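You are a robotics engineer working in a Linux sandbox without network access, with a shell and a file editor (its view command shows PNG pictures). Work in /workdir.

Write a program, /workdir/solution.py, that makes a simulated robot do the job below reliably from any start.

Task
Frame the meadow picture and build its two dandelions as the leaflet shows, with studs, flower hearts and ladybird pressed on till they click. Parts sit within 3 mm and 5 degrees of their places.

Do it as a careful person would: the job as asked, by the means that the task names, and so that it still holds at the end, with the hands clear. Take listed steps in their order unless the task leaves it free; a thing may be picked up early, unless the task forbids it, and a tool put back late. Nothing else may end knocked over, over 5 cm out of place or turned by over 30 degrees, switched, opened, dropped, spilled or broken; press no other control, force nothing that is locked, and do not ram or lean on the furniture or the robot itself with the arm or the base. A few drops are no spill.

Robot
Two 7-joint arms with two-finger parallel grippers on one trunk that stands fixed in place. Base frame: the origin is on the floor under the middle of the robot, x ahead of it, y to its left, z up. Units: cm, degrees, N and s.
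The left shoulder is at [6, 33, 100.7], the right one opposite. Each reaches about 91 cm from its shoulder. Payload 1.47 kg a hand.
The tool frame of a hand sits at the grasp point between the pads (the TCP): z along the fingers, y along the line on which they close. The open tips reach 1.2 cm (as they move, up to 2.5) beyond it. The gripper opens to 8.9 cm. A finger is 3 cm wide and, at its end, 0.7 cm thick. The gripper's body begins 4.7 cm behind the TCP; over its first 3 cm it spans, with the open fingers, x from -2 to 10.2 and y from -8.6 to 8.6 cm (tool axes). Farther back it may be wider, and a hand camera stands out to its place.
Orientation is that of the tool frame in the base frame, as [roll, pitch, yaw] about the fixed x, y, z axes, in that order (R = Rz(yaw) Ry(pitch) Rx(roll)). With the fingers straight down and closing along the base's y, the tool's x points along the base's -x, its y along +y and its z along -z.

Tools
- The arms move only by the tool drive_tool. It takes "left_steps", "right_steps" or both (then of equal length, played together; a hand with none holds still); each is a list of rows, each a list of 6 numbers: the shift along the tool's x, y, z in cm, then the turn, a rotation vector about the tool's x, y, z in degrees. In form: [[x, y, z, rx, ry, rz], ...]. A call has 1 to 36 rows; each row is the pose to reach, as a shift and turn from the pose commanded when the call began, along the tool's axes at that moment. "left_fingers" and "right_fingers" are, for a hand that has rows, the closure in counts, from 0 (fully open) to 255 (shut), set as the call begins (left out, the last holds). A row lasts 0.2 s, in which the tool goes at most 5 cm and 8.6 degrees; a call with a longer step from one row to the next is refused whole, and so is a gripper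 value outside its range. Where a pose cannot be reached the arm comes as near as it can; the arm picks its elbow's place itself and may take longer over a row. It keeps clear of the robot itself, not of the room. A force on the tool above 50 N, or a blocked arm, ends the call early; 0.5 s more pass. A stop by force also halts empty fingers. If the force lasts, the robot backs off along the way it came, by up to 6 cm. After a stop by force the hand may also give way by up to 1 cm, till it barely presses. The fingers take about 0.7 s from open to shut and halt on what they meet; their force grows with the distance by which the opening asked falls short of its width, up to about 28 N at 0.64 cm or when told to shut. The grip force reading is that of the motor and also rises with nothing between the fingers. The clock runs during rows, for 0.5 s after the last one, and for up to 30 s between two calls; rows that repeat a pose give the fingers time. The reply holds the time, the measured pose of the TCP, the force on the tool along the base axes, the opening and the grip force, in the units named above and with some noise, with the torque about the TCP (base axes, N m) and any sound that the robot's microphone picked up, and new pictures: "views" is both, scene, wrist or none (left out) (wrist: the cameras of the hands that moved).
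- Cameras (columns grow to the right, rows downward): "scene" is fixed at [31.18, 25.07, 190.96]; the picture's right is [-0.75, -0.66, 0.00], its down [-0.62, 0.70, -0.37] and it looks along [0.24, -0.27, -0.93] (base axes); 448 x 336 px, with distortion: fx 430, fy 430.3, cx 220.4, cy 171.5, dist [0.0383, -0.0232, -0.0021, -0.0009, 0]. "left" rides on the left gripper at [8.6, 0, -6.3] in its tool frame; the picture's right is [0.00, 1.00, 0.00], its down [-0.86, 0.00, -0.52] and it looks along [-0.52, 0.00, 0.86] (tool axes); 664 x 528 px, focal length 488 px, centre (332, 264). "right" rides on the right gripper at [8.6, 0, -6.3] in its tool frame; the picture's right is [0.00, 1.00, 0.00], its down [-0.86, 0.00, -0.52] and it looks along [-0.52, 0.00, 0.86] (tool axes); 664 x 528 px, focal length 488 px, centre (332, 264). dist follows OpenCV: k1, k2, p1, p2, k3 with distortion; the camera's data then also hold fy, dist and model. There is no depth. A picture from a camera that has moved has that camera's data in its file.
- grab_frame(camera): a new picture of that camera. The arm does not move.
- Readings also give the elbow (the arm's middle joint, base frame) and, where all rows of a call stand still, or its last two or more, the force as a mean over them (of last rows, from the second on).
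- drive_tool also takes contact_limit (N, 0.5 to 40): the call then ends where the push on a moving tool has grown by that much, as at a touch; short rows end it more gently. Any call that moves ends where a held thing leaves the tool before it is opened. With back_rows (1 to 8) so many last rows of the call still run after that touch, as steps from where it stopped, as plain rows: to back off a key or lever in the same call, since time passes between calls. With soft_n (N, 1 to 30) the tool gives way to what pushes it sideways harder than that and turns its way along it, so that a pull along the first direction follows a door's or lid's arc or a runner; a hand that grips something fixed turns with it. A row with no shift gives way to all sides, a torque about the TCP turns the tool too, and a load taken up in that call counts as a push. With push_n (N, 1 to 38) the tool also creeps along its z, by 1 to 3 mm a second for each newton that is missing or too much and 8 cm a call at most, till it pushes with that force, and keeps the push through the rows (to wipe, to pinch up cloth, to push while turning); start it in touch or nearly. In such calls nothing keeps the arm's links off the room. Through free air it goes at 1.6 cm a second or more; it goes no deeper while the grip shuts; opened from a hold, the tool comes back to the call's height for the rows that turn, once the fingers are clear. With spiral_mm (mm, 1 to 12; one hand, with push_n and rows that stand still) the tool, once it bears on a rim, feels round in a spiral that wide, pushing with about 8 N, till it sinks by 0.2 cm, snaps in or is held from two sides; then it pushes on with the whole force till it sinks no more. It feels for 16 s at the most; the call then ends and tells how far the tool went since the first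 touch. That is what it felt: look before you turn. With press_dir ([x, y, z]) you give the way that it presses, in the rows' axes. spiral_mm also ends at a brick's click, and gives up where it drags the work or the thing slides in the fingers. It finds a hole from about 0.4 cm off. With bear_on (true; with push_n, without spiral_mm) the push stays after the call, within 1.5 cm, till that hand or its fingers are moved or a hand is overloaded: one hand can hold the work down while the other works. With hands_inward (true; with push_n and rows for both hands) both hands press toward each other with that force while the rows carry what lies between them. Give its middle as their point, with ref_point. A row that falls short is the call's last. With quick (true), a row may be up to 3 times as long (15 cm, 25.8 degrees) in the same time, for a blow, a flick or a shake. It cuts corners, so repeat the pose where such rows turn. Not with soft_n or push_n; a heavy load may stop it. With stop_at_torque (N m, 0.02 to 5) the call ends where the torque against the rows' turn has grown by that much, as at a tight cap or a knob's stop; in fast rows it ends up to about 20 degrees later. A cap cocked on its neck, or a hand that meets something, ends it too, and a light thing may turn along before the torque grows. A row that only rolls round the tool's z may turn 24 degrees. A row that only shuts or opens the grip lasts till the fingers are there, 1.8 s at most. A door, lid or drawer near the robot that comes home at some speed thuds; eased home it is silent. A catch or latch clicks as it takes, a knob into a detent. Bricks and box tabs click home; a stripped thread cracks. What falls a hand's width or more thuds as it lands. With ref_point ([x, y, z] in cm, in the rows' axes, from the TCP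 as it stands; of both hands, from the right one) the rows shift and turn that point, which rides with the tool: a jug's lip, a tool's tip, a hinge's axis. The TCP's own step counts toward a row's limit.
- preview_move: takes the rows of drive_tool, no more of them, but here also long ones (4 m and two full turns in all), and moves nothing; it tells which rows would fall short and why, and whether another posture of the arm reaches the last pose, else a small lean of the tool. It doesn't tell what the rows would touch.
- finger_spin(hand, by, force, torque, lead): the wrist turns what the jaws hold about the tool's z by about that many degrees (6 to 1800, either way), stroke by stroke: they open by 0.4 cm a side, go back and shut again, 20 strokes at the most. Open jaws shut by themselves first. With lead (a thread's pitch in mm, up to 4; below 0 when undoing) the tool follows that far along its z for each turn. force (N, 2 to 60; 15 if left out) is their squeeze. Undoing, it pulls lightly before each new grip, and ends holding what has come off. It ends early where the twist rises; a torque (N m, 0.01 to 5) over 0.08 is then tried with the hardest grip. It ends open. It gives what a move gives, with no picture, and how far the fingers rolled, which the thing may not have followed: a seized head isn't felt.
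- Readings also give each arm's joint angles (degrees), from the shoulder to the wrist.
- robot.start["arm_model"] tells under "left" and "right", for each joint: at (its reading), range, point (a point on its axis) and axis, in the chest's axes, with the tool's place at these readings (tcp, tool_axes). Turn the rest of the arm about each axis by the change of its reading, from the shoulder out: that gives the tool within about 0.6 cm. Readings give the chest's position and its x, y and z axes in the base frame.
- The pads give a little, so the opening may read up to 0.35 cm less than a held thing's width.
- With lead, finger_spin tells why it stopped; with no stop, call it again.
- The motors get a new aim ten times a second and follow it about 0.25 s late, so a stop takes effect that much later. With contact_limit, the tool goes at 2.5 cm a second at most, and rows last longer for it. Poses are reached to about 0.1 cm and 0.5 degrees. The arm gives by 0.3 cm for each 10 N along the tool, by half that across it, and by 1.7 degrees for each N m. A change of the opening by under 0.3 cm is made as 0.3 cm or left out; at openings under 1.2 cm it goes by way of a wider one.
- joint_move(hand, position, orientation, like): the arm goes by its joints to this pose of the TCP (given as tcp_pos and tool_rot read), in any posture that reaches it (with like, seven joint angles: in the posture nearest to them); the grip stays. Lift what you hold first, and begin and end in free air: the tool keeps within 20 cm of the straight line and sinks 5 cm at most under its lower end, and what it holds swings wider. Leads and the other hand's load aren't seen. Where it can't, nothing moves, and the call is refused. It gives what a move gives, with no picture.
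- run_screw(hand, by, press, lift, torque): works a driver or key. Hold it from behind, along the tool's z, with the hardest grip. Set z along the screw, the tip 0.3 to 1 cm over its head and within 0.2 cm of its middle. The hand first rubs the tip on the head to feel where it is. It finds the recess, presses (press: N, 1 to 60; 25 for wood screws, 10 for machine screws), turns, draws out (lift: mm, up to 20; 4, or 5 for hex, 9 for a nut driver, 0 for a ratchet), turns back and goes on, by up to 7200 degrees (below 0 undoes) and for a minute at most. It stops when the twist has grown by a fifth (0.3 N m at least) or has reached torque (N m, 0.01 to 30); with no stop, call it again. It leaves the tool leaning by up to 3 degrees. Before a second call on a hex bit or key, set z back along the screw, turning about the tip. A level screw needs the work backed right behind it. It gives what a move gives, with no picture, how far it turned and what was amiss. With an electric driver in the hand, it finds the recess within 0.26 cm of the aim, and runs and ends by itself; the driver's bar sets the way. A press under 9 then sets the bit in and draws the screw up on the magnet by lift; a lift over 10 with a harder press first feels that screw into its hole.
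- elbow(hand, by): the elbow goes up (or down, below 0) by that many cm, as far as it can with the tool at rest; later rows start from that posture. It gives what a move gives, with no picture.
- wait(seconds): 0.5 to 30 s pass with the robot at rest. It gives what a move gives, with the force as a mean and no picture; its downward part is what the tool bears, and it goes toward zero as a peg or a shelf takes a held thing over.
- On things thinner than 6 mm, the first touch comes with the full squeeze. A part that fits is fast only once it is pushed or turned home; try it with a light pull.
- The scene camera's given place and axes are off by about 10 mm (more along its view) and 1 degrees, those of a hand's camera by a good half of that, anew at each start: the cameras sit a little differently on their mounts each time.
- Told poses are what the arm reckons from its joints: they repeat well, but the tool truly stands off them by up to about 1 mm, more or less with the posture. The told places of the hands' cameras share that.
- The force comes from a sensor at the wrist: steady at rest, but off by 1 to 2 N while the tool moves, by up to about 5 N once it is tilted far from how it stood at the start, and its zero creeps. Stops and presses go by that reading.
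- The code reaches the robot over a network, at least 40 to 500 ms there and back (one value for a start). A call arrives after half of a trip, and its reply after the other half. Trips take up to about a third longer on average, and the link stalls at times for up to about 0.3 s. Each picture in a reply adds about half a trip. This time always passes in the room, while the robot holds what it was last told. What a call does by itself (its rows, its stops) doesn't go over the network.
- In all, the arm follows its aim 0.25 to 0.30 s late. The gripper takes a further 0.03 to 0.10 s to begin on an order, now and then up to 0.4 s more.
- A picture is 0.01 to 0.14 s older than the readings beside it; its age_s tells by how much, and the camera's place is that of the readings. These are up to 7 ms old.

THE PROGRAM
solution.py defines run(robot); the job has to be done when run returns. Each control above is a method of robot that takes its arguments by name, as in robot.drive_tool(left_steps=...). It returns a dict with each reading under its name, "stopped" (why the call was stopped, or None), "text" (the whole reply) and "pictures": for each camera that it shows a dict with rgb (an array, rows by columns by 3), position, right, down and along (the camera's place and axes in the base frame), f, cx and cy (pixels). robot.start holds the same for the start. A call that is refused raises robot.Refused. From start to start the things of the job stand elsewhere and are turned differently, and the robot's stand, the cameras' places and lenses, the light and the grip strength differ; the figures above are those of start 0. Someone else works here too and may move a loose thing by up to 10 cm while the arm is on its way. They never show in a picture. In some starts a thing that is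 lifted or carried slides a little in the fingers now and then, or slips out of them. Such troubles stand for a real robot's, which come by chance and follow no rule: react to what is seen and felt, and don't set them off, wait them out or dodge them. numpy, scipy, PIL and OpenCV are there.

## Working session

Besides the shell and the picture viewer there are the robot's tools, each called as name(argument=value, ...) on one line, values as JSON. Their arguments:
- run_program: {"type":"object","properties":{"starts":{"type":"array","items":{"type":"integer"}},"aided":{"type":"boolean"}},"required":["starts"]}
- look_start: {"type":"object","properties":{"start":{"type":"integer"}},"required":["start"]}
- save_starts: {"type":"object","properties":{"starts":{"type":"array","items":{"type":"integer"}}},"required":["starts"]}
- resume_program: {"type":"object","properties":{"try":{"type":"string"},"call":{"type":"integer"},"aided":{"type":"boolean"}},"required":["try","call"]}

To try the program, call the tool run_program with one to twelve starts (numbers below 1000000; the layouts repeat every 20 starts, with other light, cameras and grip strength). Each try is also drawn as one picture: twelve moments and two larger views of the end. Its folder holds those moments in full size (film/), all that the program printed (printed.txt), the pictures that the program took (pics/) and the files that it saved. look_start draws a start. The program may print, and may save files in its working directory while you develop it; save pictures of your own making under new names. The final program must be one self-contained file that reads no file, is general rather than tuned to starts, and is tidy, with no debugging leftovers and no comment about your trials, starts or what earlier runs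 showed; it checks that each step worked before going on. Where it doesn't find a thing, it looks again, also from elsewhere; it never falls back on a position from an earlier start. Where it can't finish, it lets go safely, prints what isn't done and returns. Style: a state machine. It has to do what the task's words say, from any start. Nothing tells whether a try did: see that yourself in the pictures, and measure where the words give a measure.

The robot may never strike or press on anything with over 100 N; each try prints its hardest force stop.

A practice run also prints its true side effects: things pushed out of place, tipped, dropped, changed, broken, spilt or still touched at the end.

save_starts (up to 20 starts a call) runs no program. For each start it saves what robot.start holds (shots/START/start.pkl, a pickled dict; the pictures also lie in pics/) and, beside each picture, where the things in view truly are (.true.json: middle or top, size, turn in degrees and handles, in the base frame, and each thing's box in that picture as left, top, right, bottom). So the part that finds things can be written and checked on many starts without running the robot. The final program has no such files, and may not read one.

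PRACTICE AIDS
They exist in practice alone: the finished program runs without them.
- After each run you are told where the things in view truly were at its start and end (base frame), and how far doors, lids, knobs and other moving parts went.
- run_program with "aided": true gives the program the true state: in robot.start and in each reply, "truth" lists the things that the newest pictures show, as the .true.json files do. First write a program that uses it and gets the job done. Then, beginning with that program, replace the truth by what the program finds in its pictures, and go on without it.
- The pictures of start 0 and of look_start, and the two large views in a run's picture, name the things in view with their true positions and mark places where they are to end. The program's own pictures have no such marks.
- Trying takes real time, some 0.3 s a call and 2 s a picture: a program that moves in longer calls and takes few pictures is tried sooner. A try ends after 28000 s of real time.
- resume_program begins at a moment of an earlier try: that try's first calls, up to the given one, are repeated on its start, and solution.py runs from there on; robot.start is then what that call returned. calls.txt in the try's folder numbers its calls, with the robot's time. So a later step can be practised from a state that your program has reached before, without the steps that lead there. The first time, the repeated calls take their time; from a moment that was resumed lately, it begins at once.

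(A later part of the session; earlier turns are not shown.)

```bash
cd /workdir; cat src/e_scene.py src/e_z_fallen.py
```

```text
# ---------------------------------------------------------------- the scene

@dataclass(eq=False)
class Part:
    kind: Kind
    pose: np.ndarray
    votes: Counter = field(default_factory=Counter)    # how well each kind has fitted it so far
    fallen: bool = False                               # it does not stand upright on the table

    @property
    def tilt(self):
        return norm(lean_of(self.pose))

    @property
    def overturned(self):
        return self.tilt > 45

    @property
    def span(self):
        """Its width between the fingers."""
        return self.kind.height if self.kind.is_rail and 45 < self.tilt < 135 else self.kind.width

    def cover(self, grow=0.03):
        return self.kind.shape.cover(self.pose, grow)

    def footprint(self, margin=0.0):
        return FINE.stamp(apply(self.pose, self.kind.shape.points), margin)

    def spine(self):
        """Points along the middle line of its underside."""
        straight = max(self.kind.length / 2 - self.kind.width, 0) * self.kind.is_rail
        return apply(self.pose, lattice([(-straight, straight), (0, 0), (0, 0)], 0.25))

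    def absent(self, bare):
        """Whether these cells of bare table show that it can't lie there."""
        return bare[self.footprint()].mean() > 0.4 or FINE.read(bare, self.spine()).sum() > 3

    def gap(self, board):
        """About how far the part lies from the board."""
        points = apply(inv(board) @ self.pose, self.kind.skin)
        return (np.abs(points) - BOARD.points.max(0))[:, :2].max(1).min()

    def overlaps(self, other):
        apart = norm(self.spine()[:, None, :2] - other.spine()[:, :2], axis=2).min()
        return apart < (self.kind.width + other.kind.width) / 2 - 0.6

    def coloured(self, view, points, cover):
        """How much these points of the part's frame have its colour in the picture."""
        return view.share(self.kind.likeness, apply(self.pose, points), cover)

    def striped(self, view, cover):
        """Whether a rail shows the gilt strip of its upper side."""
        half, top = self.kind.length / 2 - 3.5, self.kind.height
        lines = [apply(self.pose, lattice([(-half, half), (y, y), (top, top)], 0.5))
                 for y in (-0.65, -0.1, 0, 0.1, 0.65)]
        light = [view.share(lambda tints: tints[..., 2], line, cover) for line in lines]
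        return max(light[1:4]) - max(light[0], light[4]) > 0.17

    def sized(self, view, cover):
        """How well the part's outline parts the bare table from the rest."""
        kind, half = self.kind, self.kind.length / 2
        if kind.is_rail:
            beyond = [lattice([(x, x), (-0.8, 0.8), (0, 0)], 0.4) for x in (half + 0.5, -half - 0.5)]
            return float(not any(self.coloured(view, end, cover + self.cover()) > 0.3 for end in beyond))
        around = view.share(is_bare, apply(self.pose, circle(half + 0.3, 0)), cover + self.cover(0.2))
        return around - view.share(is_bare, apply(self.pose, circle(half - 0.35, 0.5)), cover)

    def measure(self, view, cover):
        """The part as it is fitted to the picture, or None if edges, size or colour don't agree."""
        kind = self.kind
        free = freedoms([X / 2, Y / 2], [2 * Z]) if kind.is_rail else freedoms([X / 4, Y / 4])
        pose, support = fit(view, kind.shape, self.pose, free, cover)
        part = Part(kind, ladybird_facing(view, pose) if kind is LADYBIRD else pose)
        size, colour = part.sized(view, cover), part.coloured(view, kind.skin, cover)
        part.votes[kind] = support * size * (2 if kind.is_rail else colour)
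        part.support = (support, size, colour)
        shaped = support * size > (0.72 if kind.is_rail else 0.55)
        return part if shaped and colour > (0.02 if self.votes else 0.15) else None


def spot_round_parts(view, z, cover):
    """Patches of each round kind's colour and size."""
    pixels, seen = FINE.from_above(view, z + 0.75, cover)
    tints = sample(view.tints, pixels)
    for kind in (k for k in KINDS if not k.is_rail):
        like, radius = kind.likeness(tints), kind.width / 2
        around = FINE.disc(radius + 1.1) & ~FINE.disc(radius + 0.45, radius + 1.1)
        score = np.nan_to_num(mean_under(like, seen, FINE.disc(0.85 * radius), 0.95)
                              - mean_under(like, seen, around, 0.75))
        peaks = (score > 0.25) & (score == FINE.morph(score, cv2.MORPH_DILATE, 1.2))
        for cell in np.argwhere(peaks):
            yield Part(kind, flat(np.r_[FINE.place(cell), z]))


def spot_rails(view, z, cover):
    """Strips of the rails' colour that end where a rail would."""
    pixels, seen = COARSE.from_above(view, z + 1.6, cover)
    like = np.where(seen, LONG_RAIL.likeness(sample(view.tints, pixels)) > 0.2, np.nan)
    middles = COARSE.xy[COARSE.morph(like == 1, cv2.MORPH_OPEN, 0.5)]
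    middles = middles[::len(middles) // 2500 + 1]
    turns = [flat((0, 0, 0), yaw) for yaw in range(0, 180, 3)]

    def mean_at(x, y):
        probes = lattice([x, y, (0, 0)], 2)
        return np.transpose([COARSE.read(like, middles[:, None] + apply(turn, probes)[:, :2]).mean(1)
                             for turn in turns])

    for kind in (LONG_RAIL, SHORT_RAIL):
        half = kind.length / 2
        ends = [mean_at((x, x), (-0.5, 0.5)) for x in (half + 1.6, -half - 1.6)]
        sides = [mean_at((-5, 5), (y, y)) for y in (2.6, -2.6)]
        tips = [mean_at((x, 0.8 * x), (-0.7, 0.7)) for x in (half - 1, 1 - half)]
        body = mean_at((3 - half, half - 3), (-0.7, 0.7))
        score = np.nan_to_num((body + np.minimum(*tips)) / 2 - np.maximum(*ends)
                              - np.nan_to_num(np.fmin(*sides)))
        while score.size and score.max() > 0.7:
            best = np.argwhere(score >= score.max() - 0.02)
            near = best[norm(middles[best[:, 0]] - middles[best[0, 0]], axis=1) < 3]
            middle = middles[near[:, 0]].mean(0)
            yield Part(kind, shifted(turns[near[len(near) // 2, 1]], np.r_[middle, z]))
            score[norm(middles - middle, axis=1) < 2.5] = 0


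class Scene:
    """What is known of the table: the board, the parts and the room around them."""

    def __init__(self, board):
        self.board = self.home = board
        self.loose, self.mounted = [], []
        self.ground = np.zeros(FINE.shape, bool)

    @property
    def table(self):
        return at(self.board)[2]

    @property
    def assembly(self):
        return sum((step.shape for step in self.mounted), BOARD)

    def on_table(self, pose):
        return flat(np.r_[at(pose)[:2], self.table], yaw_of(pose))

    def footprint(self, margin=0.0, slide=(0, 0, 0)):
        """The cells under the board, and those that it passes over in a slide."""
        points = apply(self.board, BOARD.points)
        return FINE.stamp(np.vstack([points, points + slide]), margin)

    def cover(self, grow=0.1):
        return self.assembly.cover(self.board, grow)

    def parts(self):
        return self.loose + [Part(step.kind, self.board @ step.seat) for step in self.mounted]

    def things(self, without=None):
        return self.cover() + [piece for part in self.loose if part is not without for piece in part.cover()]

    def table_colour(self, view):
        pixels, seen = FINE.from_above(view, self.table, self.cover())
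        return np.median(sample(view.smooth, pixels)[seen & self.footprint(3)], axis=0)

    def bare_table(self, view):
        """The cells that the view shows bare and that hang together with the known table."""
        pixels, seen = FINE.from_above(view, self.table, self.cover())
        near = FINE.within(1.5 * (at(view.pose)[2] - self.table), at(view.pose))
        cells = FINE.morph(seen & near & is_bare(sample(view.tints, pixels)), cv2.MORPH_OPEN, 0.5)
        labels = cv2.connectedComponents(cells.astype(np.uint8))[1]
        return cells & np.isin(labels, labels[cells & (self.ground | self.footprint(1.5))])

    def observe(self, view):
        """Brings the map of the table and of the loose parts up to date; gives the parts seen."""
        cells, cover = self.bare_table(view), self.cover()
        self.ground |= cells | self.footprint(1)
        known = [part for part in self.loose if not part.absent(cells)]
        taken = self.footprint(1.5) | np.any([part.footprint(0.5) for part in known], axis=0)

        def amid_table(guess):
            around = guess.footprint(1.9) & ~guess.footprint(0.4)
            return cells[around].sum() > max(0.45 * (around & ~taken).sum(), 0.2 * around.sum())

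        def measured(guesses):
            parts = (guess.measure(view, cover + [c for p in known if not p.overlaps(guess) for c in p.cover()])
                     for guess in guesses)
            return [part for part in parts if part and not part.absent(cells)]

        found = measured(filter(amid_table, [*spot_rails(view, self.table, cover),
                                             *spot_round_parts(view, self.table, cover)]))
        found += measured(p for p in self.loose if not any(p.kind is q.kind and p.overlaps(q) for q in found)
                          and view.shows(apply(p.pose, p.kind.skin), cover).sum() > (6 if p.kind.is_rail else 30))
        rivals = [[other.votes for other in found + known if other.overlaps(part)] for part in found]
        for part, votes in zip(found, [sum(votes, Counter()) for votes in rivals]):
            part.votes = votes
        self.loose = []
        for part in sorted(found + known, key=lambda p: -p.votes[p.kind]):
            if not any(part.overlaps(other) for other in self.loose):
                self.loose.append(part)
        return [part for part in found if part in self.loose]

    def refresh(self, view):
        """Follows the known parts where they have been nudged, without taking in new ones."""
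        known = self.loose
        self.observe(view)
        self.loose = [p for p in self.loose if any(p.kind is q.kind and p.overlaps(q) for q in known)]

    def locate_board(self, view, cover=(), least=0.4):
        """Fits the board to a picture, in the end without its parts, which have play."""
        free = freedoms([X * 0.3, Y * 0.3, Z * 0.06], [Z])
        board, support = fit(view, self.assembly, self.board, free, list(cover))
        if support < least:
            raise BoardMoved("the board is not where it was")
        parts = sum((step.shape for step in self.mounted), Shape()).cover(board, 0.1)
        fine, s2 = refine([view], BOARD, board, freedoms([X * 0.05, Y * 0.05], [Z * 0.25]), [*cover, *parts], (3, 2, 2))
        log("board", support, at(board) - at(self.board), yaw_of(board) - yaw_of(self.board), "bare", s2, at(fine) - at(board), yaw_of(fine) - yaw_of(board))
        self.board = self.on_table(fine)
        return fine

    def locate_seat(self, view, step, cover):
        """The seat's pose, in the end by its own pegs."""
        board = self.locate_board(view, cover)
        rest = sum((done.shape for done in self.mounted), Shape(BOARD.solids[:2])).cover(board, 0.02)
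        fine, support = fit(view, step.pegs, board, freedoms([X * 0.06, Y * 0.06]), cover + rest, (3, 2, 2))
        log("pegs", support, at(fine) - at(board))
        return (fine if support > 0.6 else self.locate_board(view, cover, 0.7)) @ step.seat

    def shows_mounted(self, view, step):
        """Whether the picture shows the step's part on its seat."""
        kind = step.kind
        with suppress(BoardMoved):
            self.locate_board(view, step.shape.cover(self.board, 0.3))
        seat, cover = self.board @ step.seat, self.cover(0.03)
        free = freedoms([X * 0.06, Y * 0.06], [Z * 0.2]) if kind.is_rail else freedoms(np.eye(3) * 0.1)
        pose, support = refine([view], kind.shape, seat, free, cover, (5, 3, 2) if kind.clicks else (3, 2, 2))
        part = Part(kind, pose)
        colour = part.coloured(view, kind.skin, cover)
        log("check", str(step), support, norm(at(pose) - at(seat)), colour)
        debug(view, [(kind.shape, pose), (self.assembly, self.board)], kind.shape.cover(pose))
        if kind.is_rail:
            return support > 0.6 and part.striped(view, cover)
        if not kind.clicks:
            return support > 0.7 or colour > 0.2
        turn = yaw_of(inv(seat) @ ladybird_facing(view, pose)) if kind is LADYBIRD else 0
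        shown = support > (0.38 if colour > 0.5 else 0.5)
        return shown and norm(at(pose) - at(seat)) < 0.45 and abs(turn) < 3.5

    def missing(self):
        """The kinds of which fewer parts are known than are still needed."""
        needed = [step.kind for step in LEAFLET if step not in self.mounted]
        return [k for k in KINDS if needed.count(k) > sum(p.kind is k for p in self.loose)]

    def level_ground(self):
        """The cells of the table with nothing on them but the board and the parts."""
        return (FINE.morph(self.ground, cv2.MORPH_CLOSE, 0.4)
                | np.any([part.footprint(1.2) for part in self.loose], axis=0))

    def heights(self, without=None):
        """The level of the table, and on it those of the board and the parts."""
        heights = np.full(FINE.shape, self.table)
        for solid, pose, _ in self.things(without):
            points = apply(pose, solid.points)
            heights = np.maximum(heights, FINE.stamp(points) * points[:, 2].max())
        return heights

    def terrain(self):
        """How high the rest may be: low clutter, and the leaning leaflet and the walls."""
        ground = self.level_ground()
        table = FINE.morph(ground, cv2.MORPH_CLOSE, 4)
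        x, y = FINE.xy[table].T
        reached = np.arange(FINE.shape[0])[:, None] >= np.median(table.argmax(0)[table.any(0)]) + 4 * FINE.per_cm
        behind = np.maximum.accumulate(reached & ~table, axis=0)
        leaning = np.minimum(np.cumsum(behind, axis=0) / FINE.per_cm * np.tan(np.radians(62)), 26)
        walls = ((FINE.xy[..., 0] > x.max()) | (FINE.xy[..., 1] > max(y.max(), 50))
                 | (FINE.xy[..., 1] < min(y.min(), -50)))
        return self.table + 2.0 * (reached & ~ground), self.table + np.where(walls, 200, leaning)


class Relief:
    """The heights of all things over the table's plane, widened by three margins."""

    def __init__(self, scene, without=None):
        low, tall = scene.terrain()
        heights = np.maximum(low, scene.heights(without))
        self.levels = np.dstack([np.maximum(FINE.morph(heights, cv2.MORPH_DILATE, near),
                                            FINE.morph(tall, cv2.MORPH_DILATE, far))
                                 for near, far in ((0.25, 0.5), (0.6, 1.5), (1.2, 3))])

    def room(self, points):
        """By how many of the margins the points stay clear of everything."""
        return int((points[:, 2:] > FINE.read(self.levels, points)).all(0).sum())


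# ---------------------------------------------------------------- fallen parts

BOARD_PATCHES = Shape([box((x, x + 1.6), (-10.2, 10.2), (PANEL_TOP - 0.1, PANEL_TOP))
                       for x in np.linspace(-7.2, 5.6, 9)] + BOARD.solids)


def evidence(view, kind, scene, distance):
    """How much more each pixel looks like the part than like its surroundings or a known thing."""
    tints, free = view.tints, ~view.mask(view.fingers(), 6)
    known = free.copy()

    def like_kind(other):
        return other.likeness(tints + (other.tint - tints) * Z / 2) ** 0.3

    def like_tint(other):
        return np.exp(-0.5 * np.sum(((tints - other) / (0.1, 0.15, 0.35)) ** 2, axis=-1))

    window = min(round(3 * kind.width * view.focal / distance) | 1, 255)
    around = cv2.medianBlur(np.uint8((tints * 40 + 128).clip(0, 255)), window) / 40 - 3.2
    usual = np.maximum(like_tint(around), np.where(is_bare(tints), 0.7, 0.3))
    for other in KINDS:
        cover = [piece for part in scene.parts() if part.kind is other for piece in part.cover()]
        usual = np.maximum(usual, view.mask(cover, 3) * like_kind(other))
        free &= ~view.mask(cover, 0)
    for piece in BOARD_PATCHES.cover(scene.board):
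        own = view.mask([piece], 0) & free
        if own.any():
            usual = np.maximum(usual, view.mask([piece], 8) * like_tint(np.median(tints[own], axis=0)))
        free &= ~own
    return np.pad((like_kind(kind) - usual) * known, 1)


def dark_spots(view, distance):
    """How much each pixel looks like the middle of a part's hole."""
    shade, radius = np.log(view.smooth.sum(2) + 24), 0.37 * view.focal / distance
    disc = cv2.getStructuringElement(cv2.MORPH_ELLIPSE, (2 * round(1.6 * radius) + 1,) * 2)
    return cv2.GaussianBlur(cv2.morphologyEx(shade, cv2.MORPH_BLACKHAT, disc).clip(0, 1), None, radius / 2)


def spread_of(points):
    """A measure of the area that each set of points covers."""
    points = points - points.mean(-2, keepdims=True)
    return np.sqrt(np.linalg.det(np.swapaxes(points, -1, -2) @ points))


class Sighting:
    """Judges poses of a fallen part by pictures of one place, and by what it would lie on."""

    def __init__(self, views, kind, scene, around):
        self.views, self.kind, self.heights = views, kind, scene.heights()
        self.table = FINE.morph(scene.level_ground(), cv2.MORPH_CLOSE, 3)
        distances = [norm(at(view.pose) - around) for view in views]
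        self.evidence = [evidence(view, kind, scene, d) for view, d in zip(views, distances)]
        self.holes = [dark_spots(view, d) * (not kind.shape.solids) for view, d in zip(views, distances)]

    def scores(self, middles, turns):
        points, axes = self.kind.filling - self.kind.middle, turns.apply(Z)
        filled = middles[:, None] + points @ turns.inv().as_matrix()
        most, seen = np.where(FINE.read(self.table, filled), 1, 0), []
        for view, image, holes in zip(self.views, self.evidence, self.holes):
            pixels, rays = view.project(filled), at(view.pose) - middles
            area = spread_of(pixels) * np.sum(rays ** 2, axis=1) / view.focal ** 2 / spread_of(points[:, :2])
            mouths = middles + axes * LAYER / 2 * np.sign(np.sum(axes * rays, axis=1))[:, None]
            seen.append(area * np.minimum(sample(image, pixels + 1), most).mean(1)
                        + 0.4 * sample(holes, view.project(mouths[None]))[0])
        above = np.sort(filled[..., 2] - FINE.read(self.heights, filled) - 0.2)
        sunk = 2 * np.clip(-above, 0, 0.5).mean(1) + 0.2 * np.clip(-above[:, 2], 0, 1)
        return np.mean(seen, axis=0) - sunk - 0.4 * above[:, 0].clip(0, 3) - 0.05 * above.mean(1)

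    def best(self, cells):
        """The likeliest pose over these cells, by random search; None if there is no likely one."""
        kind, chance, cells = self.kind, np.random.default_rng(0), cells & self.table
        if not self.views or not cells.any():
            return None
        places = np.dstack([FINE.xy, self.heights + kind.middle[2]])
        odds = sum(sample(image, view.project(places) + 1)
                   for view, image in zip(self.views, self.evidence))[cells].clip(0) + 0.02
        middles = chance.choice(places[cells], 8000, p=odds / odds.sum())
        middles[:, 2] += chance.exponential(0.5, len(middles))
        turns = Rotation.from_rotvec(np.outer(chance.uniform(0, np.pi, len(middles)), Z))
        steps = np.array([[2, 0.6, 0.6], [0.6, 0.1, 0.1]] if kind.is_rail else [[0.5] * 3, [0.6] * 3])
        for spread, count in zip(np.geomspace(2, 0.1, 10), (200, 150, 100, 60, 40, 30, 20, 20, 20, 20)):
            best = np.resize(np.argsort(-self.scores(middles, turns))[:count], 2000)
            noise = spread * steps * chance.normal(size=(2000, 2, 3)) * chance.random((2000, 2, 3))
            noise[:count] = 0
            middles = middles[best] + turns[best].apply(noise[:, 0])
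            turns = turns[best] * Rotation.from_rotvec(noise[:, 1])
        scores = self.scores(middles, turns)
        best = scores.argmax()
        pose = frame(middles[best], turns[best].as_rotvec(degrees=True)) @ frame(-kind.middle)
        log("fallen", scores.max(), middles[best], norm(lean_of(pose)))
        return pose if scores[best] > (0.04 if kind.shape.solids else 0.14) else None


def ribs(view, part, cover):
    """How strongly the face of a ring that the camera sees is ribbed."""
    kind, eye = part.kind, apply(inv(part.pose), at(view.pose))
    points = apply(part.pose, circle(0.3 * kind.width, 0.8 * (eye[2] > 0), corners=180))
    shade = np.log(sample(view.smooth, view.project(points[None]))[0].sum(1) + 24)
    ripple = np.abs(shade - gaussian_filter1d(shade, 3, mode="wrap"))
    seen = view.shows(points, cover)
    return np.median(ripple[seen]) if seen.mean() > 0.5 else np.nan


def ring_as_it_lies(views, part, cover):
    """The fallen ring's pose with its ribbed face where the pictures show it; its underside is smooth."""
    rays = np.array([at(view.pose) - at(part.pose) for view in views])
    sights = rays @ part.pose[:3, 2] / norm(rays, axis=1)
    best = max(sights, key=abs)
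    ribbed = [ribs(view, part, cover) for view, sight in zip(views, sights) if sight / best > 0.7]
    log("ribs", np.array(ribbed) * 100)
    if (np.fmax.reduce(ribbed) < 0.008) == (best < 0):
        return part.pose
    return part.pose @ frame(part.kind.middle, X * 180) @ frame(-part.kind.middle)


def unrest(kind, pose, levels):
    """How far the part floats above what is under it; negative if it sinks in."""
    points = apply(pose, np.vstack([kind.shape.points, kind.filling]))
    sunk, afloat = (points[:, 2:] - FINE.read(levels, points)).min(0)
    return min(sunk, max(afloat, 0))


def solid_as_it_lies(views, part, cover, levels):
    """Of the ways in which a rail or a cap can lie, the one whose edges the pictures show best."""
    kind, middle, length = part.kind, apply(part.pose, part.kind.middle), part.pose[:3, 0]
    if kind.is_rail:
        level = flat(middle, bearing(length)) @ frame(turn=Y * -np.degrees(np.arcsin(length[2])))
        guesses = [level @ frame(X * along, X * roll) for roll in range(0, 360, 90)
                   for along in np.linspace(-3, 3, 7)]
        spins = np.diag([4, 1.5, 1.5]) @ level[:3, :3].T
    else:
        guesses = [flat(middle, yaw) @ frame(turn=X * tilt) for tilt in range(0, 181, 45)
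                   for yaw in range(0, 360, 40 if tilt % 180 else 360)]
        spins = 12 * np.eye(3)
    centred = frame(-kind.middle)
    shape = Shape(kind.shape.solids, kind.shape.marks).moved(centred)
    free, fits = freedoms(0.3 * np.eye(3), spins), []
    for guess in guesses:
        guess = shifted(guess, -Z * np.clip(unrest(kind, guess @ centred, levels), -0.6, 0.6))
        pose, support = refine(views, shape, guess, free, cover, (9, 6, 4, 3, 2))
        shown = sum(len(view.contour(shape, pose, cover)[0]) for view in views)
        misfit = abs(unrest(kind, pose @ centred, levels))
        fits.append(((support - 0.45 - misfit * (0.15 if kind.is_rail else 0.7)) * shown ** 0.5, support, pose, misfit))
    log("way", sorted([(round(s, 1), u, round(norm(lean_of(p))), m) for s, u, p, m in fits])[::-1][:4])
    score, support, pose, _ = max(fits, key=lambda result: result[0])
    return pose @ centred if support > 0.6 and score > (7 if kind.is_rail else 3) else None


def measure_fallen(views, kind, scene, around):
    """The part as it lies, from close pictures of a place; None if they don't show it."""
    pose = Sighting(views, kind, scene, around).best(FINE.within(3, around))
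    if pose is None:
        return None
    part, cover = Part(kind, pose), scene.things()
    if kind.shape.solids:
        levels = np.dstack([FINE.morph(scene.heights(), way, 0.4) for way in (cv2.MORPH_ERODE, cv2.MORPH_DILATE)])
        pose = solid_as_it_lies(views, part, cover, levels)
    else:
        pose = ring_as_it_lies(views, part, cover)
    if pose is None:
        return None
    if norm(lean_of(pose)) < (5 if kind.is_rail else 14) and at(pose)[2] < scene.table + 0.6:
        return Part(kind, scene.on_table(pose), Counter({kind: 1}))
    return Part(kind, pose, fallen=True)
```

```bash
cd /workdir; cat src/f_plan.py src/h_dev.py; cat dev/run_dev.py dev/mk.sh
```

```text
# ---------------------------------------------------------------- planning

CARRY_LEVEL, STAND_OFF, RELEASE = 6.8, 6.5, 0.8
PITCHES = (0, -7, 7, -14, 14, -22, -30, -38, -45, -52)
STEEPEST_MOUNT = 14
SAMPLED_SPOTS = (0, 1, 2, 3, 5, 8, 12, 17, 23, 31, 45, 64)
NO_TURN_COST = 15    # of a rescue that leaves a part the wrong way up


@dataclass
class Plan:
    """How a hand takes a part, and the spot to put it on; None if it goes to its seat."""
    hand: Hand
    part: Part
    pick: np.ndarray     # the tool's pose
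    grip: np.ndarray     # the part's pose in the tool's frame
    opening: float
    cost: float
    spot: np.ndarray = None
    put: np.ndarray = None    # the tool's pose at the seat
    tries: int = 0
    presses: int = 0
    retaken: bool = False
    bad_spots: list = field(default_factory=list)


@cache
def pitched(pitch):
    """The hand's turn with its camera's side lowered by the pitch."""
    return tool_pose((0, 0, 0), 0, -pitch * Y)


@cache
def grip_of(kind, pitch, along):
    """The pose in the tool's frame of a level part that the pitched fingers hold low down."""
    side = 1 if pitch >= 0 else -1
    inset = min(1.5, 0.35 / np.tan(np.radians(2 * abs(pitch) + 0.1)))
    tool = pitched(pitch)
    low_corner = apply(tool, (1.5 * side, 0, tip_reach(kind.width)))
    return inv(shifted(tool, (along - side * inset, 0, 0.75 if kind.is_rail else 0.17) - low_corner))


def grasps(part, to_mount):
    """Cost, tool pose, grip and opening of each way to take a part."""
    kind = part.kind
    pitches = [pitch for pitch in PITCHES if abs(pitch) <= STEEPEST_MOUNT or not to_mount]
    if kind.is_rail:
        hole = kind.length / 2 - 1.3
        alongs = [6.5 - hole, 5 - hole, 3.5 - hole] + ([] if to_mount else [0, 3, 6])
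        rolls = [0] if to_mount else [0, -6, 6, -13, 13, -20, 20]
        grips = [(0.07 * abs(pitch) + 0.14 * abs(roll) + 0.1 * abs(along) + 3 * rise,
                  grip_of(kind, pitch, along) @ frame(Z * 0.9, X * roll)
                  @ frame(-Z * (0.9 + rise + 0.02 * abs(roll))))
                 for pitch, along, roll, rise in product(pitches, alongs, rolls, (0, 0.4))
                 if abs(roll) < 10 or not rise]
    else:
        grips = [(0.07 * abs(pitch), grip_of(kind, pitch, 0)) for pitch in pitches]
        grips += [(1.3, grip_of(kind, 0, along)) for along in (-0.9, 0.9)]
    for turn in range(0, 360, 180 if kind.is_rail else 15):
        spin = flat((0, 0, 0), turn)
        askew = abs(wrap(turn, 180)) * (kind is LADYBIRD)
        for (cost, grip), slack in product(grips, (1.6, 0.7)):
            if askew <= 30 or not to_mount:
                yield (cost + 0.02 * askew + 1.5 * (1.6 - slack), part.pose @ spin @ inv(grip),
                       grip @ inv(spin) if kind is LADYBIRD else grip, kind.width + slack)


def rail_rescues(part, to_mount):
    """The same for a fallen rail. It is passed to the other hand, or else set down as it lies."""
    kind = part.kind
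    lying = max((part.pose @ frame(kind.middle, X * roll) @ frame(-kind.middle)
                 for roll in range(0, 360, 90)), key=lambda pose: pose[2, 2])
    for cost, tool, grip, opening in grasps(Part(kind, lying), to_mount):
        grip = inv(tool) @ part.pose if to_mount else grip @ frame(Z * (part.span - kind.width) / 2)
        cost += NO_TURN_COST * (part.overturned and not to_mount)
        yield cost, tool, grip, opening + part.span - kind.width


def round_rescues(part, _):
    """The same for a fallen round part, which is set down as near to upright as may be."""
    kind, axis, tip = part.kind, part.pose[:3, 2], tip_reach(part.kind.width)
    pinch = apply(part.pose, Z * (0.5 if kind.clicks else 0.35))
    for turn, pitch, along, depth in product(range(0, 360, 15), (-45, -30, -14, 0, 14, 22, 30),
                                             (-0.9, -0.45, 0, 0.45, 0.9), (0.1, 0.25, 0.5)):
        tool = flat(pinch, bearing(axis) + turn) @ pitched(pitch) @ frame((along, 0, depth - tip))
        askew = 0.3 < abs(tool[:3, 1] @ axis) < (0.9 if kind.clicks else 2)
        for put in map(pitched, [pitch] if askew else (14, 0, -14, -30, -45, -58, -70)):
            held = put @ inv(tool) @ part.pose
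            tilt = np.degrees(np.arccos(held[2, 2].clip(-1, 1)))
            low = apply(held, kind.shape.points)[:, 2].min()
            rest = min(low, apply(put, [(-1.5, 0, tip), (1.5, 0, tip)])[:, 2].min() - 0.1)
            cost = 0.06 * tilt if tilt < max(35, min(100, part.tilt - 30)) else NO_TURN_COST
            cost += 20 * askew + 2.5 * (low - rest) + 2 * (0.5 - depth) + 1 + put[2, 2]
            grip = inv(put) @ flat(np.r_[apply(held, kind.middle)[:2], rest])
            yield cost, tool, grip, kind.width + 1.3


def stand_off(kind, pick):
    """The pose from which the camera sees the part before the fingers go round it."""
    return pick @ frame((3 if kind.is_rail else 0, 0, -STAND_OFF))


class Planner:
    """Finds ways to take, carry and set down parts in the scene as it is now."""

    def __init__(self, scene, hands, working, failures):
        self.scene, self.hands, self.working = scene, hands, working
        self.failures = failures    # hand and wind of the grips that led to trouble
        self.relief = cache(lambda without=None: Relief(scene, without))

    def raised(self, pose, points):
        """The pose, lifted until all the points are above the board's pegs."""
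        low = apply(pose, points)[:, 2].min()
        return shifted(pose, Z * max(0, self.scene.table + CARRY_LEVEL - low))

    def stood_up(self, hand, pose, points):
        """The upright, raised pose from which the hand gets into a steep one."""
        return self.raised(hand.upright(at(pose), hand.wind(pose)), points)

    def hover(self, hand, kind, put, grip):
        """The pose above and beside a seat from which both the held part and the peg are seen."""
        aside = (put @ grip)[:3, 1] if kind.is_rail else -put[:3, 0] * (1, 1, 0)
        if kind.is_rail:
            aside = aside * np.sign(aside @ (hand.shoulder - at(put)))
        pose = shifted(put, aside * (2.8 if kind.is_rail else kind.width / 2))
        return self.raised(pose, at(grip)[None])

    def picks(self, part, hand, to_mount):
        """The ways in which the hand can take the part, cheapest first."""
        plans, relief = [], self.relief(part)
        ways = grasps if not part.fallen else rail_rescues if part.kind.is_rail else round_rescues
        for cost, tool, grip, opening in sorted(ways(part, to_mount), key=lambda way: way[0]):
            while plans and plans[0].cost <= cost:
                yield plans.pop(0)
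            if not hand.leans_well(tool):
                continue
            back = stand_off(part.kind, tool)
            if all(hand.spare(pose) > 0 for pose in (tool, back, self.raised(tool, hand_points(0)))):
                room = min(relief.room(hand.body(pose, opening))
                           for pose in (tool, back, tool @ frame(-2 * Z)))
                cost += (3 - room) ** 2 * 0.3 + 0.2 * (hand is not self.working)
                cost += 0.001 * abs(hand.wind(tool) - 180)
                cost += 0.7 * sum(hand is other and abs(hand.wind(tool) - wind) < 25
                                  for other, wind in self.failures)
                if room:
                    insort(plans, Plan(hand, part, tool, grip, opening, cost), key=lambda p: p.cost)
        yield from plans

    def best_picks(self, parts, to_mount):
        """Each hand's cheapest way to take each of the parts, cheapest first."""
        plans = (next(self.picks(part, hand, to_mount), None) for part in parts for hand in self.hands)
        return sorted(filter(None, plans), key=lambda plan: plan.cost)

    def put(self, plan, target):
        """The cost and the tool pose of the best way to set the part down there, or None."""
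        hand, kind, ways = plan.hand, plan.part.kind, []
        for pose in kind.alike(target):
            tool = pose @ inv(plan.grip)
            poses = [shifted(tool, Z * 0.3), self.hover(hand, kind, tool, plan.grip)]
            poses += [self.stood_up(hand, tool, hand_points(0))] * steep(tool)
            spare = min(hand.spare(pose) for pose in poses)
            if spare > 0 and hand.leans_well(tool):
                room = min(self.relief(plan.part).room(hand.body(pose, kind.width + RELEASE))
                           for pose in poses)
                cost = (3 - room) ** 2 * 0.3 + 0.001 * abs(hand.wind(tool) - hand.wind(plan.pick))
                ways += [(cost + 0.1 * max(0, 2 - spare), tool)] if room else []
        return min(ways, key=lambda way: way[0], default=None)

    def direct(self, parts, seat):
        """The best plan that takes one of the parts straight to the seat, or None."""
        best, puts = None, {}
        for part, hand in product(parts, self.hands):
            for plan in self.picks(part, hand, True):
                plan.cost += 0.12 * norm(at(part.pose) - at(seat))
                if best and plan.cost >= best.cost:
                    break
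                key = (plan.hand, plan.grip.round(3).tobytes())
                if key not in puts:
                    puts[key] = self.put(plan, seat)
                if puts[key]:
                    plan.cost += puts[key][0]
                    best = plan if not best or plan.cost < best.cost else best
        return best

    def spots(self, part, reserved=False):
        """Poses of the part on free table, nearest first."""
        scene, kind = self.scene, part.kind
        taken = ~scene.level_ground() | scene.footprint(1) | reserved
        taken |= np.any([p.footprint() for p in scene.loose if p is not part], axis=0)
        found = []
        for yaw in range(0, kind.period or 1, 30):
            half = (kind.length / 2 + 1.8, kind.width / 2 + 2.2)
            kernel = FINE.oblong(half, yaw, 16) if kind.is_rail else FINE.disc(half[1] + 2 * part.fallen)
            free = cv2.filter2D(taken.astype(np.float32), -1, kernel.astype(np.float32)) < 0.5
            places = FINE.xy[::8, ::8][free[::8, ::8]]
            found += [flat(np.r_[xy, scene.table], yaw) for xy in places]
        return sorted(found, key=lambda pose: norm(at(pose) - at(part.pose)))

    def leads_on(self, plan, seat):
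        """Whether the part gets on from the plan's spot: to the seat, or to being turned up."""
        part, scene = plan.part, copy(self.scene)
        if seat is None and not (part.overturned and plan.cost > NO_TURN_COST):
            return True
        moved = replace(part, pose=self.put(plan, plan.spot)[1] @ inv(plan.pick) @ part.pose)
        scene.loose = [moved if other is part else other for other in scene.loose]
        then = Planner(scene, self.hands, self.working, self.failures)
        if seat is None:
            return any(way.cost < NO_TURN_COST for way in then.best_picks([moved], part.kind.is_rail))
        return norm(at(moved.pose) - at(part.pose)) > 1.5 and then.direct([moved], seat)

    def relay(self, parts, seat=None, reserved=False):
        """A plan that moves one of the parts to a spot from which it gets on, or None."""
        for plan in self.best_picks(parts, False):
            kind = plan.part.kind
            for margin in (1.5, -3):
                takers = [h for h in self.hands if seat is None or reach(h, kind, seat) > margin]
                spots = (spot for spot in self.spots(plan.part, reserved)
                         if any(reach(h, kind, spot) > margin for h in takers)
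                         and self.put(plan, spot))
                for rank, plan.spot in enumerate(islice(spots, 65)):
                    if rank in SAMPLED_SPOTS and self.leads_on(plan, seat):
                        return plan
        return None

    def rescue(self, part, step):
        """A plan that turns a fallen part up, or takes it to its seat or the free table; or None."""
        plan = None
        if part.kind.is_rail and part.overturned:
            plan = next(iter(self.best_picks([part], True)), None)
        elif part.kind.is_rail and part.kind is step.kind:
            plan = self.direct([part], self.scene.board @ step.seat)
        return plan or self.relay([part])

    def meeting(self, plan, taker):
        """The pose in which a hand best holds out a rail, its top toward the other hand."""
        giver, kind, ways = plan.hand, plan.part.kind, []
        for y in (0, 5, -5, 10, -10):
            rails = kind.alike(frame((47, y, self.scene.table + 20), X * 90 * giver.side))
            give = min((rail @ inv(plan.grip) for rail in rails), key=lambda pose: pose[2, 2])
            poses = [(giver, give)] + [(taker, rail @ inv(grip_of(kind, 0, 0))) for rail in rails]
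            room = min(self.relief().room(hand.body(pose @ frame(-16 * Z), 5)) for hand, pose in poses)
            ways.append((room, give))
        return max(ways, key=lambda way: way[0])[1]

    def slide(self, steps, stuck=()):
        """The shift of the board that best brings the seats in reach, and the parts in its way."""
        scene, level, options = self.scene, self.scene.level_ground(), []
        prints = [(p, p.footprint(2.4 if p.kind is LONG_RAIL else 0.6)) for p in scene.loose]
        here = scene.footprint(0.6)
        takers = {}
        for step in steps:
            near = {h: max((reach(h, p.kind, p.pose) for p in scene.loose if p.kind is step.kind),
                           default=0) for h in self.hands}
            takers[step] = [h for h in self.hands if near[h] >= min(-5, max(near.values()))]
        for shift in product(np.arange(4.5, -22, -1.5), (0, -3, 3, -6, 6), [0]):
            swept = scene.footprint(0.6, shift) & ~here
            if not level[swept].all():
                continue
            blockers = [part for part, cells in prints if cells[swept].any()]
            cost = 2.5 * len(blockers) + 0.8 * any(shift) + 0.02 * norm(shift)
            board = shifted(scene.board, shift)
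            cost += sum(np.interp(part.gap(board), (1.5, 3.5), (12 if part in stuck else 0.5, 0))
                        for part in scene.loose if part not in blockers)
            cost += 50 * bool(stuck and blockers)
            for step in steps:
                seat = board @ step.seat
                spare = {hand: reach(hand, step.kind, seat) for hand in self.hands}
                cost += np.interp(max(spare[h] for h in takers[step]), (-5, -3, 0, 1.5), (1, 0.4, 0.3, 0))
                if step is steps[0]:
                    cost += 10 * max(0, 1.5 - max(spare.values()))
            options.append((cost, np.array(shift), blockers))
        return min(options, key=lambda option: option[0])[1:]

    def route(self, hand, goal, load=np.zeros((0, 3))):
        """Poses that lead the hand clear of everything to the goal, and how far it may swing at once."""
        points = np.vstack([hand_points(round(hand.width, 1)), load])
        first, last = self.raised(hand.aim, points), self.raised(goal, points)
        start, end = (self.stood_up(hand, pose, points) if steep(pose) else pose for pose in (first, last))

        def like(pose, place):
            return tool_pose(place, hand.outward(place) + hand.wind(pose), lean_of(pose @ FINGERS_DOWN))

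        routes = [[], [like(end, at(start))], [like(start, at(end))]]
        for z in (max(at(start)[2], at(end)[2]), self.scene.table + 30):
            hub = np.r_[at(self.scene.home)[:2] + (-18, 15 * hand.side), z]
            routes.append([like(start, hub), like(end, hub)])
        best = (0, None)
        for vias in routes:
            stops = [first] * steep(first) + [start, *vias, end] + [last] * steep(last)
            poses = [p for a, b in zip(stops, stops[1:]) for p in hand.between(a, b, 1.5, 8)]
            rooms = [self.relief().room(np.vstack([hand.body(p, hand.width), apply(p, load)]))
                     * (hand.spare(p) > -0.6) for p in poses]
            leaving = len(list(takewhile(lambda room: room == 0, rooms[:4])))
            room = min(rooms[leaving:-1], default=3) - 0.01 * sum(r < 2 for r in rooms)
            best = max(best, (room, stops), key=lambda way: way[0])
            if room >= 2:
                break
        if best[1] is None:
            raise Trouble("no clear way for the hand")
        return best[1], 4 * best[0] + 4


def reach(hand, kind, pose):
    """By how many cm the upright hand can reach a part's grip."""
    along = kind.length / 2 - 7.8 if kind.is_rail else 0
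    return max(hand.spare(hand.upright(apply(pose, (x, 0, 2.5)))) for x in {along, -along})


def log(*a): pass
def debug(*a): pass


import pickle,time,sys,traceback
T0=time.time(); REC=[]; N=[0]; JOB=[None]
def fmt(a):
    if isinstance(a,str) or a is None or isinstance(a,(bool,np.bool_)): return str(a)
    return str(np.round(np.asarray(a,float),2).tolist())
import builtins
LOG=open('log.txt','w',buffering=1)
def quiet(*a,**k): builtins.print(*a,file=LOG)
def print(*a,**k): builtins.print(*a,f'[call {N[0]} pic {len(REC)}]'); quiet(*a)
def log(*a):
    quiet('   ',*[fmt(x) for x in a])
    if a[0]=='FOUND' and TRUTH: a=a+(str([(t['name'],t['centre'],t['tilt']) for t in things(TRUTH[-1][1]) if norm(t['centre']-a[1])<2.5]),)
    if a[0] in('LOST','FOUND','spiral'): builtins.print('   ',*[fmt(x) for x in a],(JOB[0].plan.part if a[0]=='spiral' else JOB[0].lost).kind.name,f'[call {N[0]} pic {len(REC)}]')
def debug(view,items,cover=[]):
    im=(255*(view.rgb/255.)**.75).astype(np.uint8)
    for k,(shape,pose) in enumerate(items):
        p,n=view.contour(shape,pose,cover if k else [],900)
        for u in view.project(p)[::2]: cv2.circle(im,tuple(np.rint(u*16).astype(int)),6,(255,0,255),-1,cv2.LINE_AA,4)
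    cv2.imwrite(f'dbg_{len(REC)-1:03d}.jpg',im[...,::-1])
class Spy:
    def __init__(s,r): s.r=r; s.start=r.start; s.Refused=r.Refused; s.t=0
    def __getattr__(s,n):
        def f(**k):
            try: rep=getattr(s.r,n)(**k)
            except s.Refused:
                if n=='joint_move': h=[h for h in JOB[0].hands if h.name==k['hand']][0]; print('refused',h.name,fmt(at(h.pose)),fmt(h.pose[:3,2]),h.joints.round(),'->',fmt(k['position']),np.round(k['like']))
                raise
            N[0]+=1; s.t=rep.get('t',s.t)
            st=rep.get('stopped')
            if rep.get('truth') and rep.get('pictures'): TRUTH.append((len(REC),rep['truth']))
            extra=[x for x in rep if not x.startswith(('left_','right_','chest')) and x not in ('stopped','text','t','pictures','truth','stops so far','taken') and not x.startswith(('stopped','hardest')) and 'joints allow' not in x and x!='heard' or (x=='heard' and rep[x]!='snap')]
            if (st and 'as was asked' not in st) or extra: (quiet if 'spiral_mm' in k else print)('    #',N[0],n,str(st)[:160],[(x,rep[x]) for x in extra])
            return rep
        return f
_look=Hand.look
def look(s):
    v=_look(s); j=JOB[0]; sc=j.scene
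    REC.append(dict(hand=s.name,mount=s.mount,err=s.camera_error,rgb=cv2.imencode('.png',v.rgb,[cv2.IMWRITE_PNG_COMPRESSION,1])[1],told=v.told,width=v.width,f=v.focal,state=j.now,board=sc and sc.board,mounted=sc and len(sc.mounted),colour=s.table_colour,grip=j.plan.grip if j.holding else None,kind=j.plan.part.kind.name if j.plan else None,loose=sc and [(p.kind.name,p.pose) for p in sc.loose]))
    return v
Hand.look=look
def save(job):
    sc=job.scene
    d=dict(hands=[(h.camera_error,h.table_colour,h.aim,h.mount,h.table) for h in job.hands],hand=job.hands.index(job.hand),board=sc.board,home=sc.home,ground=np.packbits(sc.ground),loose=[(p.kind.name,p.pose) for p in sc.loose],mounted=len(sc.mounted))
    pickle.dump(d,open(f'ck_{N[0]}.pkl','wb'))
def restore(job,blob):
    d=pickle.loads(blob); K={k.name:k for k in KINDS}
    for h,(e,c,a,m,t) in zip(job.hands,d['hands']): h.camera_error,h.table_colour,h.aim,h.mount,h.table,h.doubt=e,c,a,m,t,0
    job.hand=job.hands[d['hand']]; sc=job.scene=Scene(d['home']); sc.board=d['board']; sc.ground=np.unpackbits(d['ground']).reshape(FINE.shape)>0
    sc.loose=[Part(K[n],p,Counter({K[n]:1})) for n,p in d['loose']]; sc.mounted=LEAFLET[:d['mounted']]
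    job.calibrated=True; job.find_board=lambda: State.CHOOSE
RESUME=None
TRUTH=[]
def things(t): return t['things'] if isinstance(t,dict) else t
def verdict(robot,job):
    T=[]
    try:
        if job.holding or job.steps: print('VERDICT FAIL unfinished'); return
        for p,d in (((-3.6,-7,2),16),((0,0,0),42)):
            job.look_at(apply(job.scene.board,p),d,job.hand.mirrored(300)); T+=things(TRUTH[-1][1])
        for p,w in (((-9,-13,2),240),((-9,-11,2),120),((-10,-10,2),330)):
            if not any('ladyb' in t['name'] for t in T): job.look_at(apply(job.scene.board,p),15,job.hand.mirrored(w)); T+=things(TRUTH[-1][1])
    except Exception as e: print('verdict look',e)
    b=[t for t in T if t['name']=='meadow picture']
    c=[t['centre'][:2] for t in T if t['name']=='corner stud']; c=np.unique(c,axis=0)
    if len(c)!=4: print('VERDICT studs?',c); return
    c=c[np.argsort(c[:,1])]; yaw=bearing(c[2:].mean(0)-c[:2].mean(0))-90
    b=[dict(centre=np.r_[c.mean(0),0],yaw=yaw-90)]
    B=flat((*b[0]['centre'][:2],74),yaw); bad=[]; o=99
    for st in LEAFLET:
        want=apply(B@st.seat,Z*st.kind.height/2); t=min(T,key=lambda t:norm(t['centre']-want)); d=t['centre']-want
        if t.get('tilt',0)>4 or norm(d[:2])>.3 or abs(d[2])>.11+.04*(st.kind is LADYBIRD) or abs(max(t['size'][:2])-st.kind.length)>.15: bad.append((str(st),t['name'],d.round(2).tolist()))
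        if st.kind is LADYBIRD: o=wrap(t['yaw']-b[0]['yaw'])
    b0=next((t for _,tt in [(0,robot.start['truth'])]+TRUTH for t in things(tt) if t['name']=='meadow picture'),dict(centre=b[0]['centre'],yaw=b[0]['yaw']))
    print('VERDICT','OK' if not bad and abs(o)<5 else 'FAIL',bad[:4],'ladybird %.1f'%o,'board moved',(np.array(b[0]['centre'])-b0['centre'])[:2].round(1).tolist(),'%.1f'%(b[0]['yaw']-b0['yaw']))
def run(robot):
    spy=Spy(robot)
    if RESUME:
        spy.start=dict(pickle.loads(RESUME[2]),**{k:v for k,v in robot.start.items() if k!='pictures'}); N[0]=RESUME[0]
    job=JOB[0]=Job(spy)
    if RESUME: restore(job,RESUME[1])
    else: pickle.dump({'arm_model':robot.start['arm_model'],'pictures':{n:{k:v for k,v in p.items() if k!='rgb'} for n,p in robot.start['pictures'].items()}},open('start.pkl','wb'))
    for st in State:
        name=st.name.lower()
        if hasattr(job,name):
            def wrapd(f=getattr(job,name),name=name):
                job.now=name; p=job.plan
                if name=='choose': save(job)
                if name=='pick': quiet(f"PICK {p.part.kind.name} {at(p.part.pose)[:2].round(1)} {p.hand.name} wind {p.hand.wind(p.pick):.0f} lean {norm(lean_of(p.pick@FINGERS_DOWN)):.0f} cost {p.cost:.1f} spot {None if p.spot is None else at(p.spot)[:2]} | call {N[0]} pic {len(REC)} t {spy.t:.0f} real {time.time()-T0:.0f}")
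                elif name not in('choose','check','align','insert','press'): (print if name in('search','set_aside','retake','refind_board','hand_over') else quiet)(name.upper(),f'| call {N[0]} pic {len(REC)} t {spy.t:.0f}',fmt(at(job.destination)-at(job.scene.board)) if name=='slide' else [k.name for k in job.scene.missing()] if name=='search' else '')
                return f()
            setattr(job,name,wrapd)
    try: job.run()
    except Exception: print(traceback.format_exc())
    if 'truth' in robot.start: verdict(robot,job)
    print('END calls',N[0],'pics',len(REC),'t',spy.t,'real',round(time.time()-T0),'MB',__import__('resource').getrusage(0).ru_maxrss//1024)
    pickle.dump(dict(truth=TRUTH,views=REC,ground=job.scene and job.scene.ground),open('rec.pkl','wb'))
#!/bin/bash
cd /workdir
cat src/[a-y]_*.py > dev/lib.py
if [ -n "$1" ]; then cat dev/lib.py "$1" > solution.py; fi
python3 -m py_compile solution.py
```

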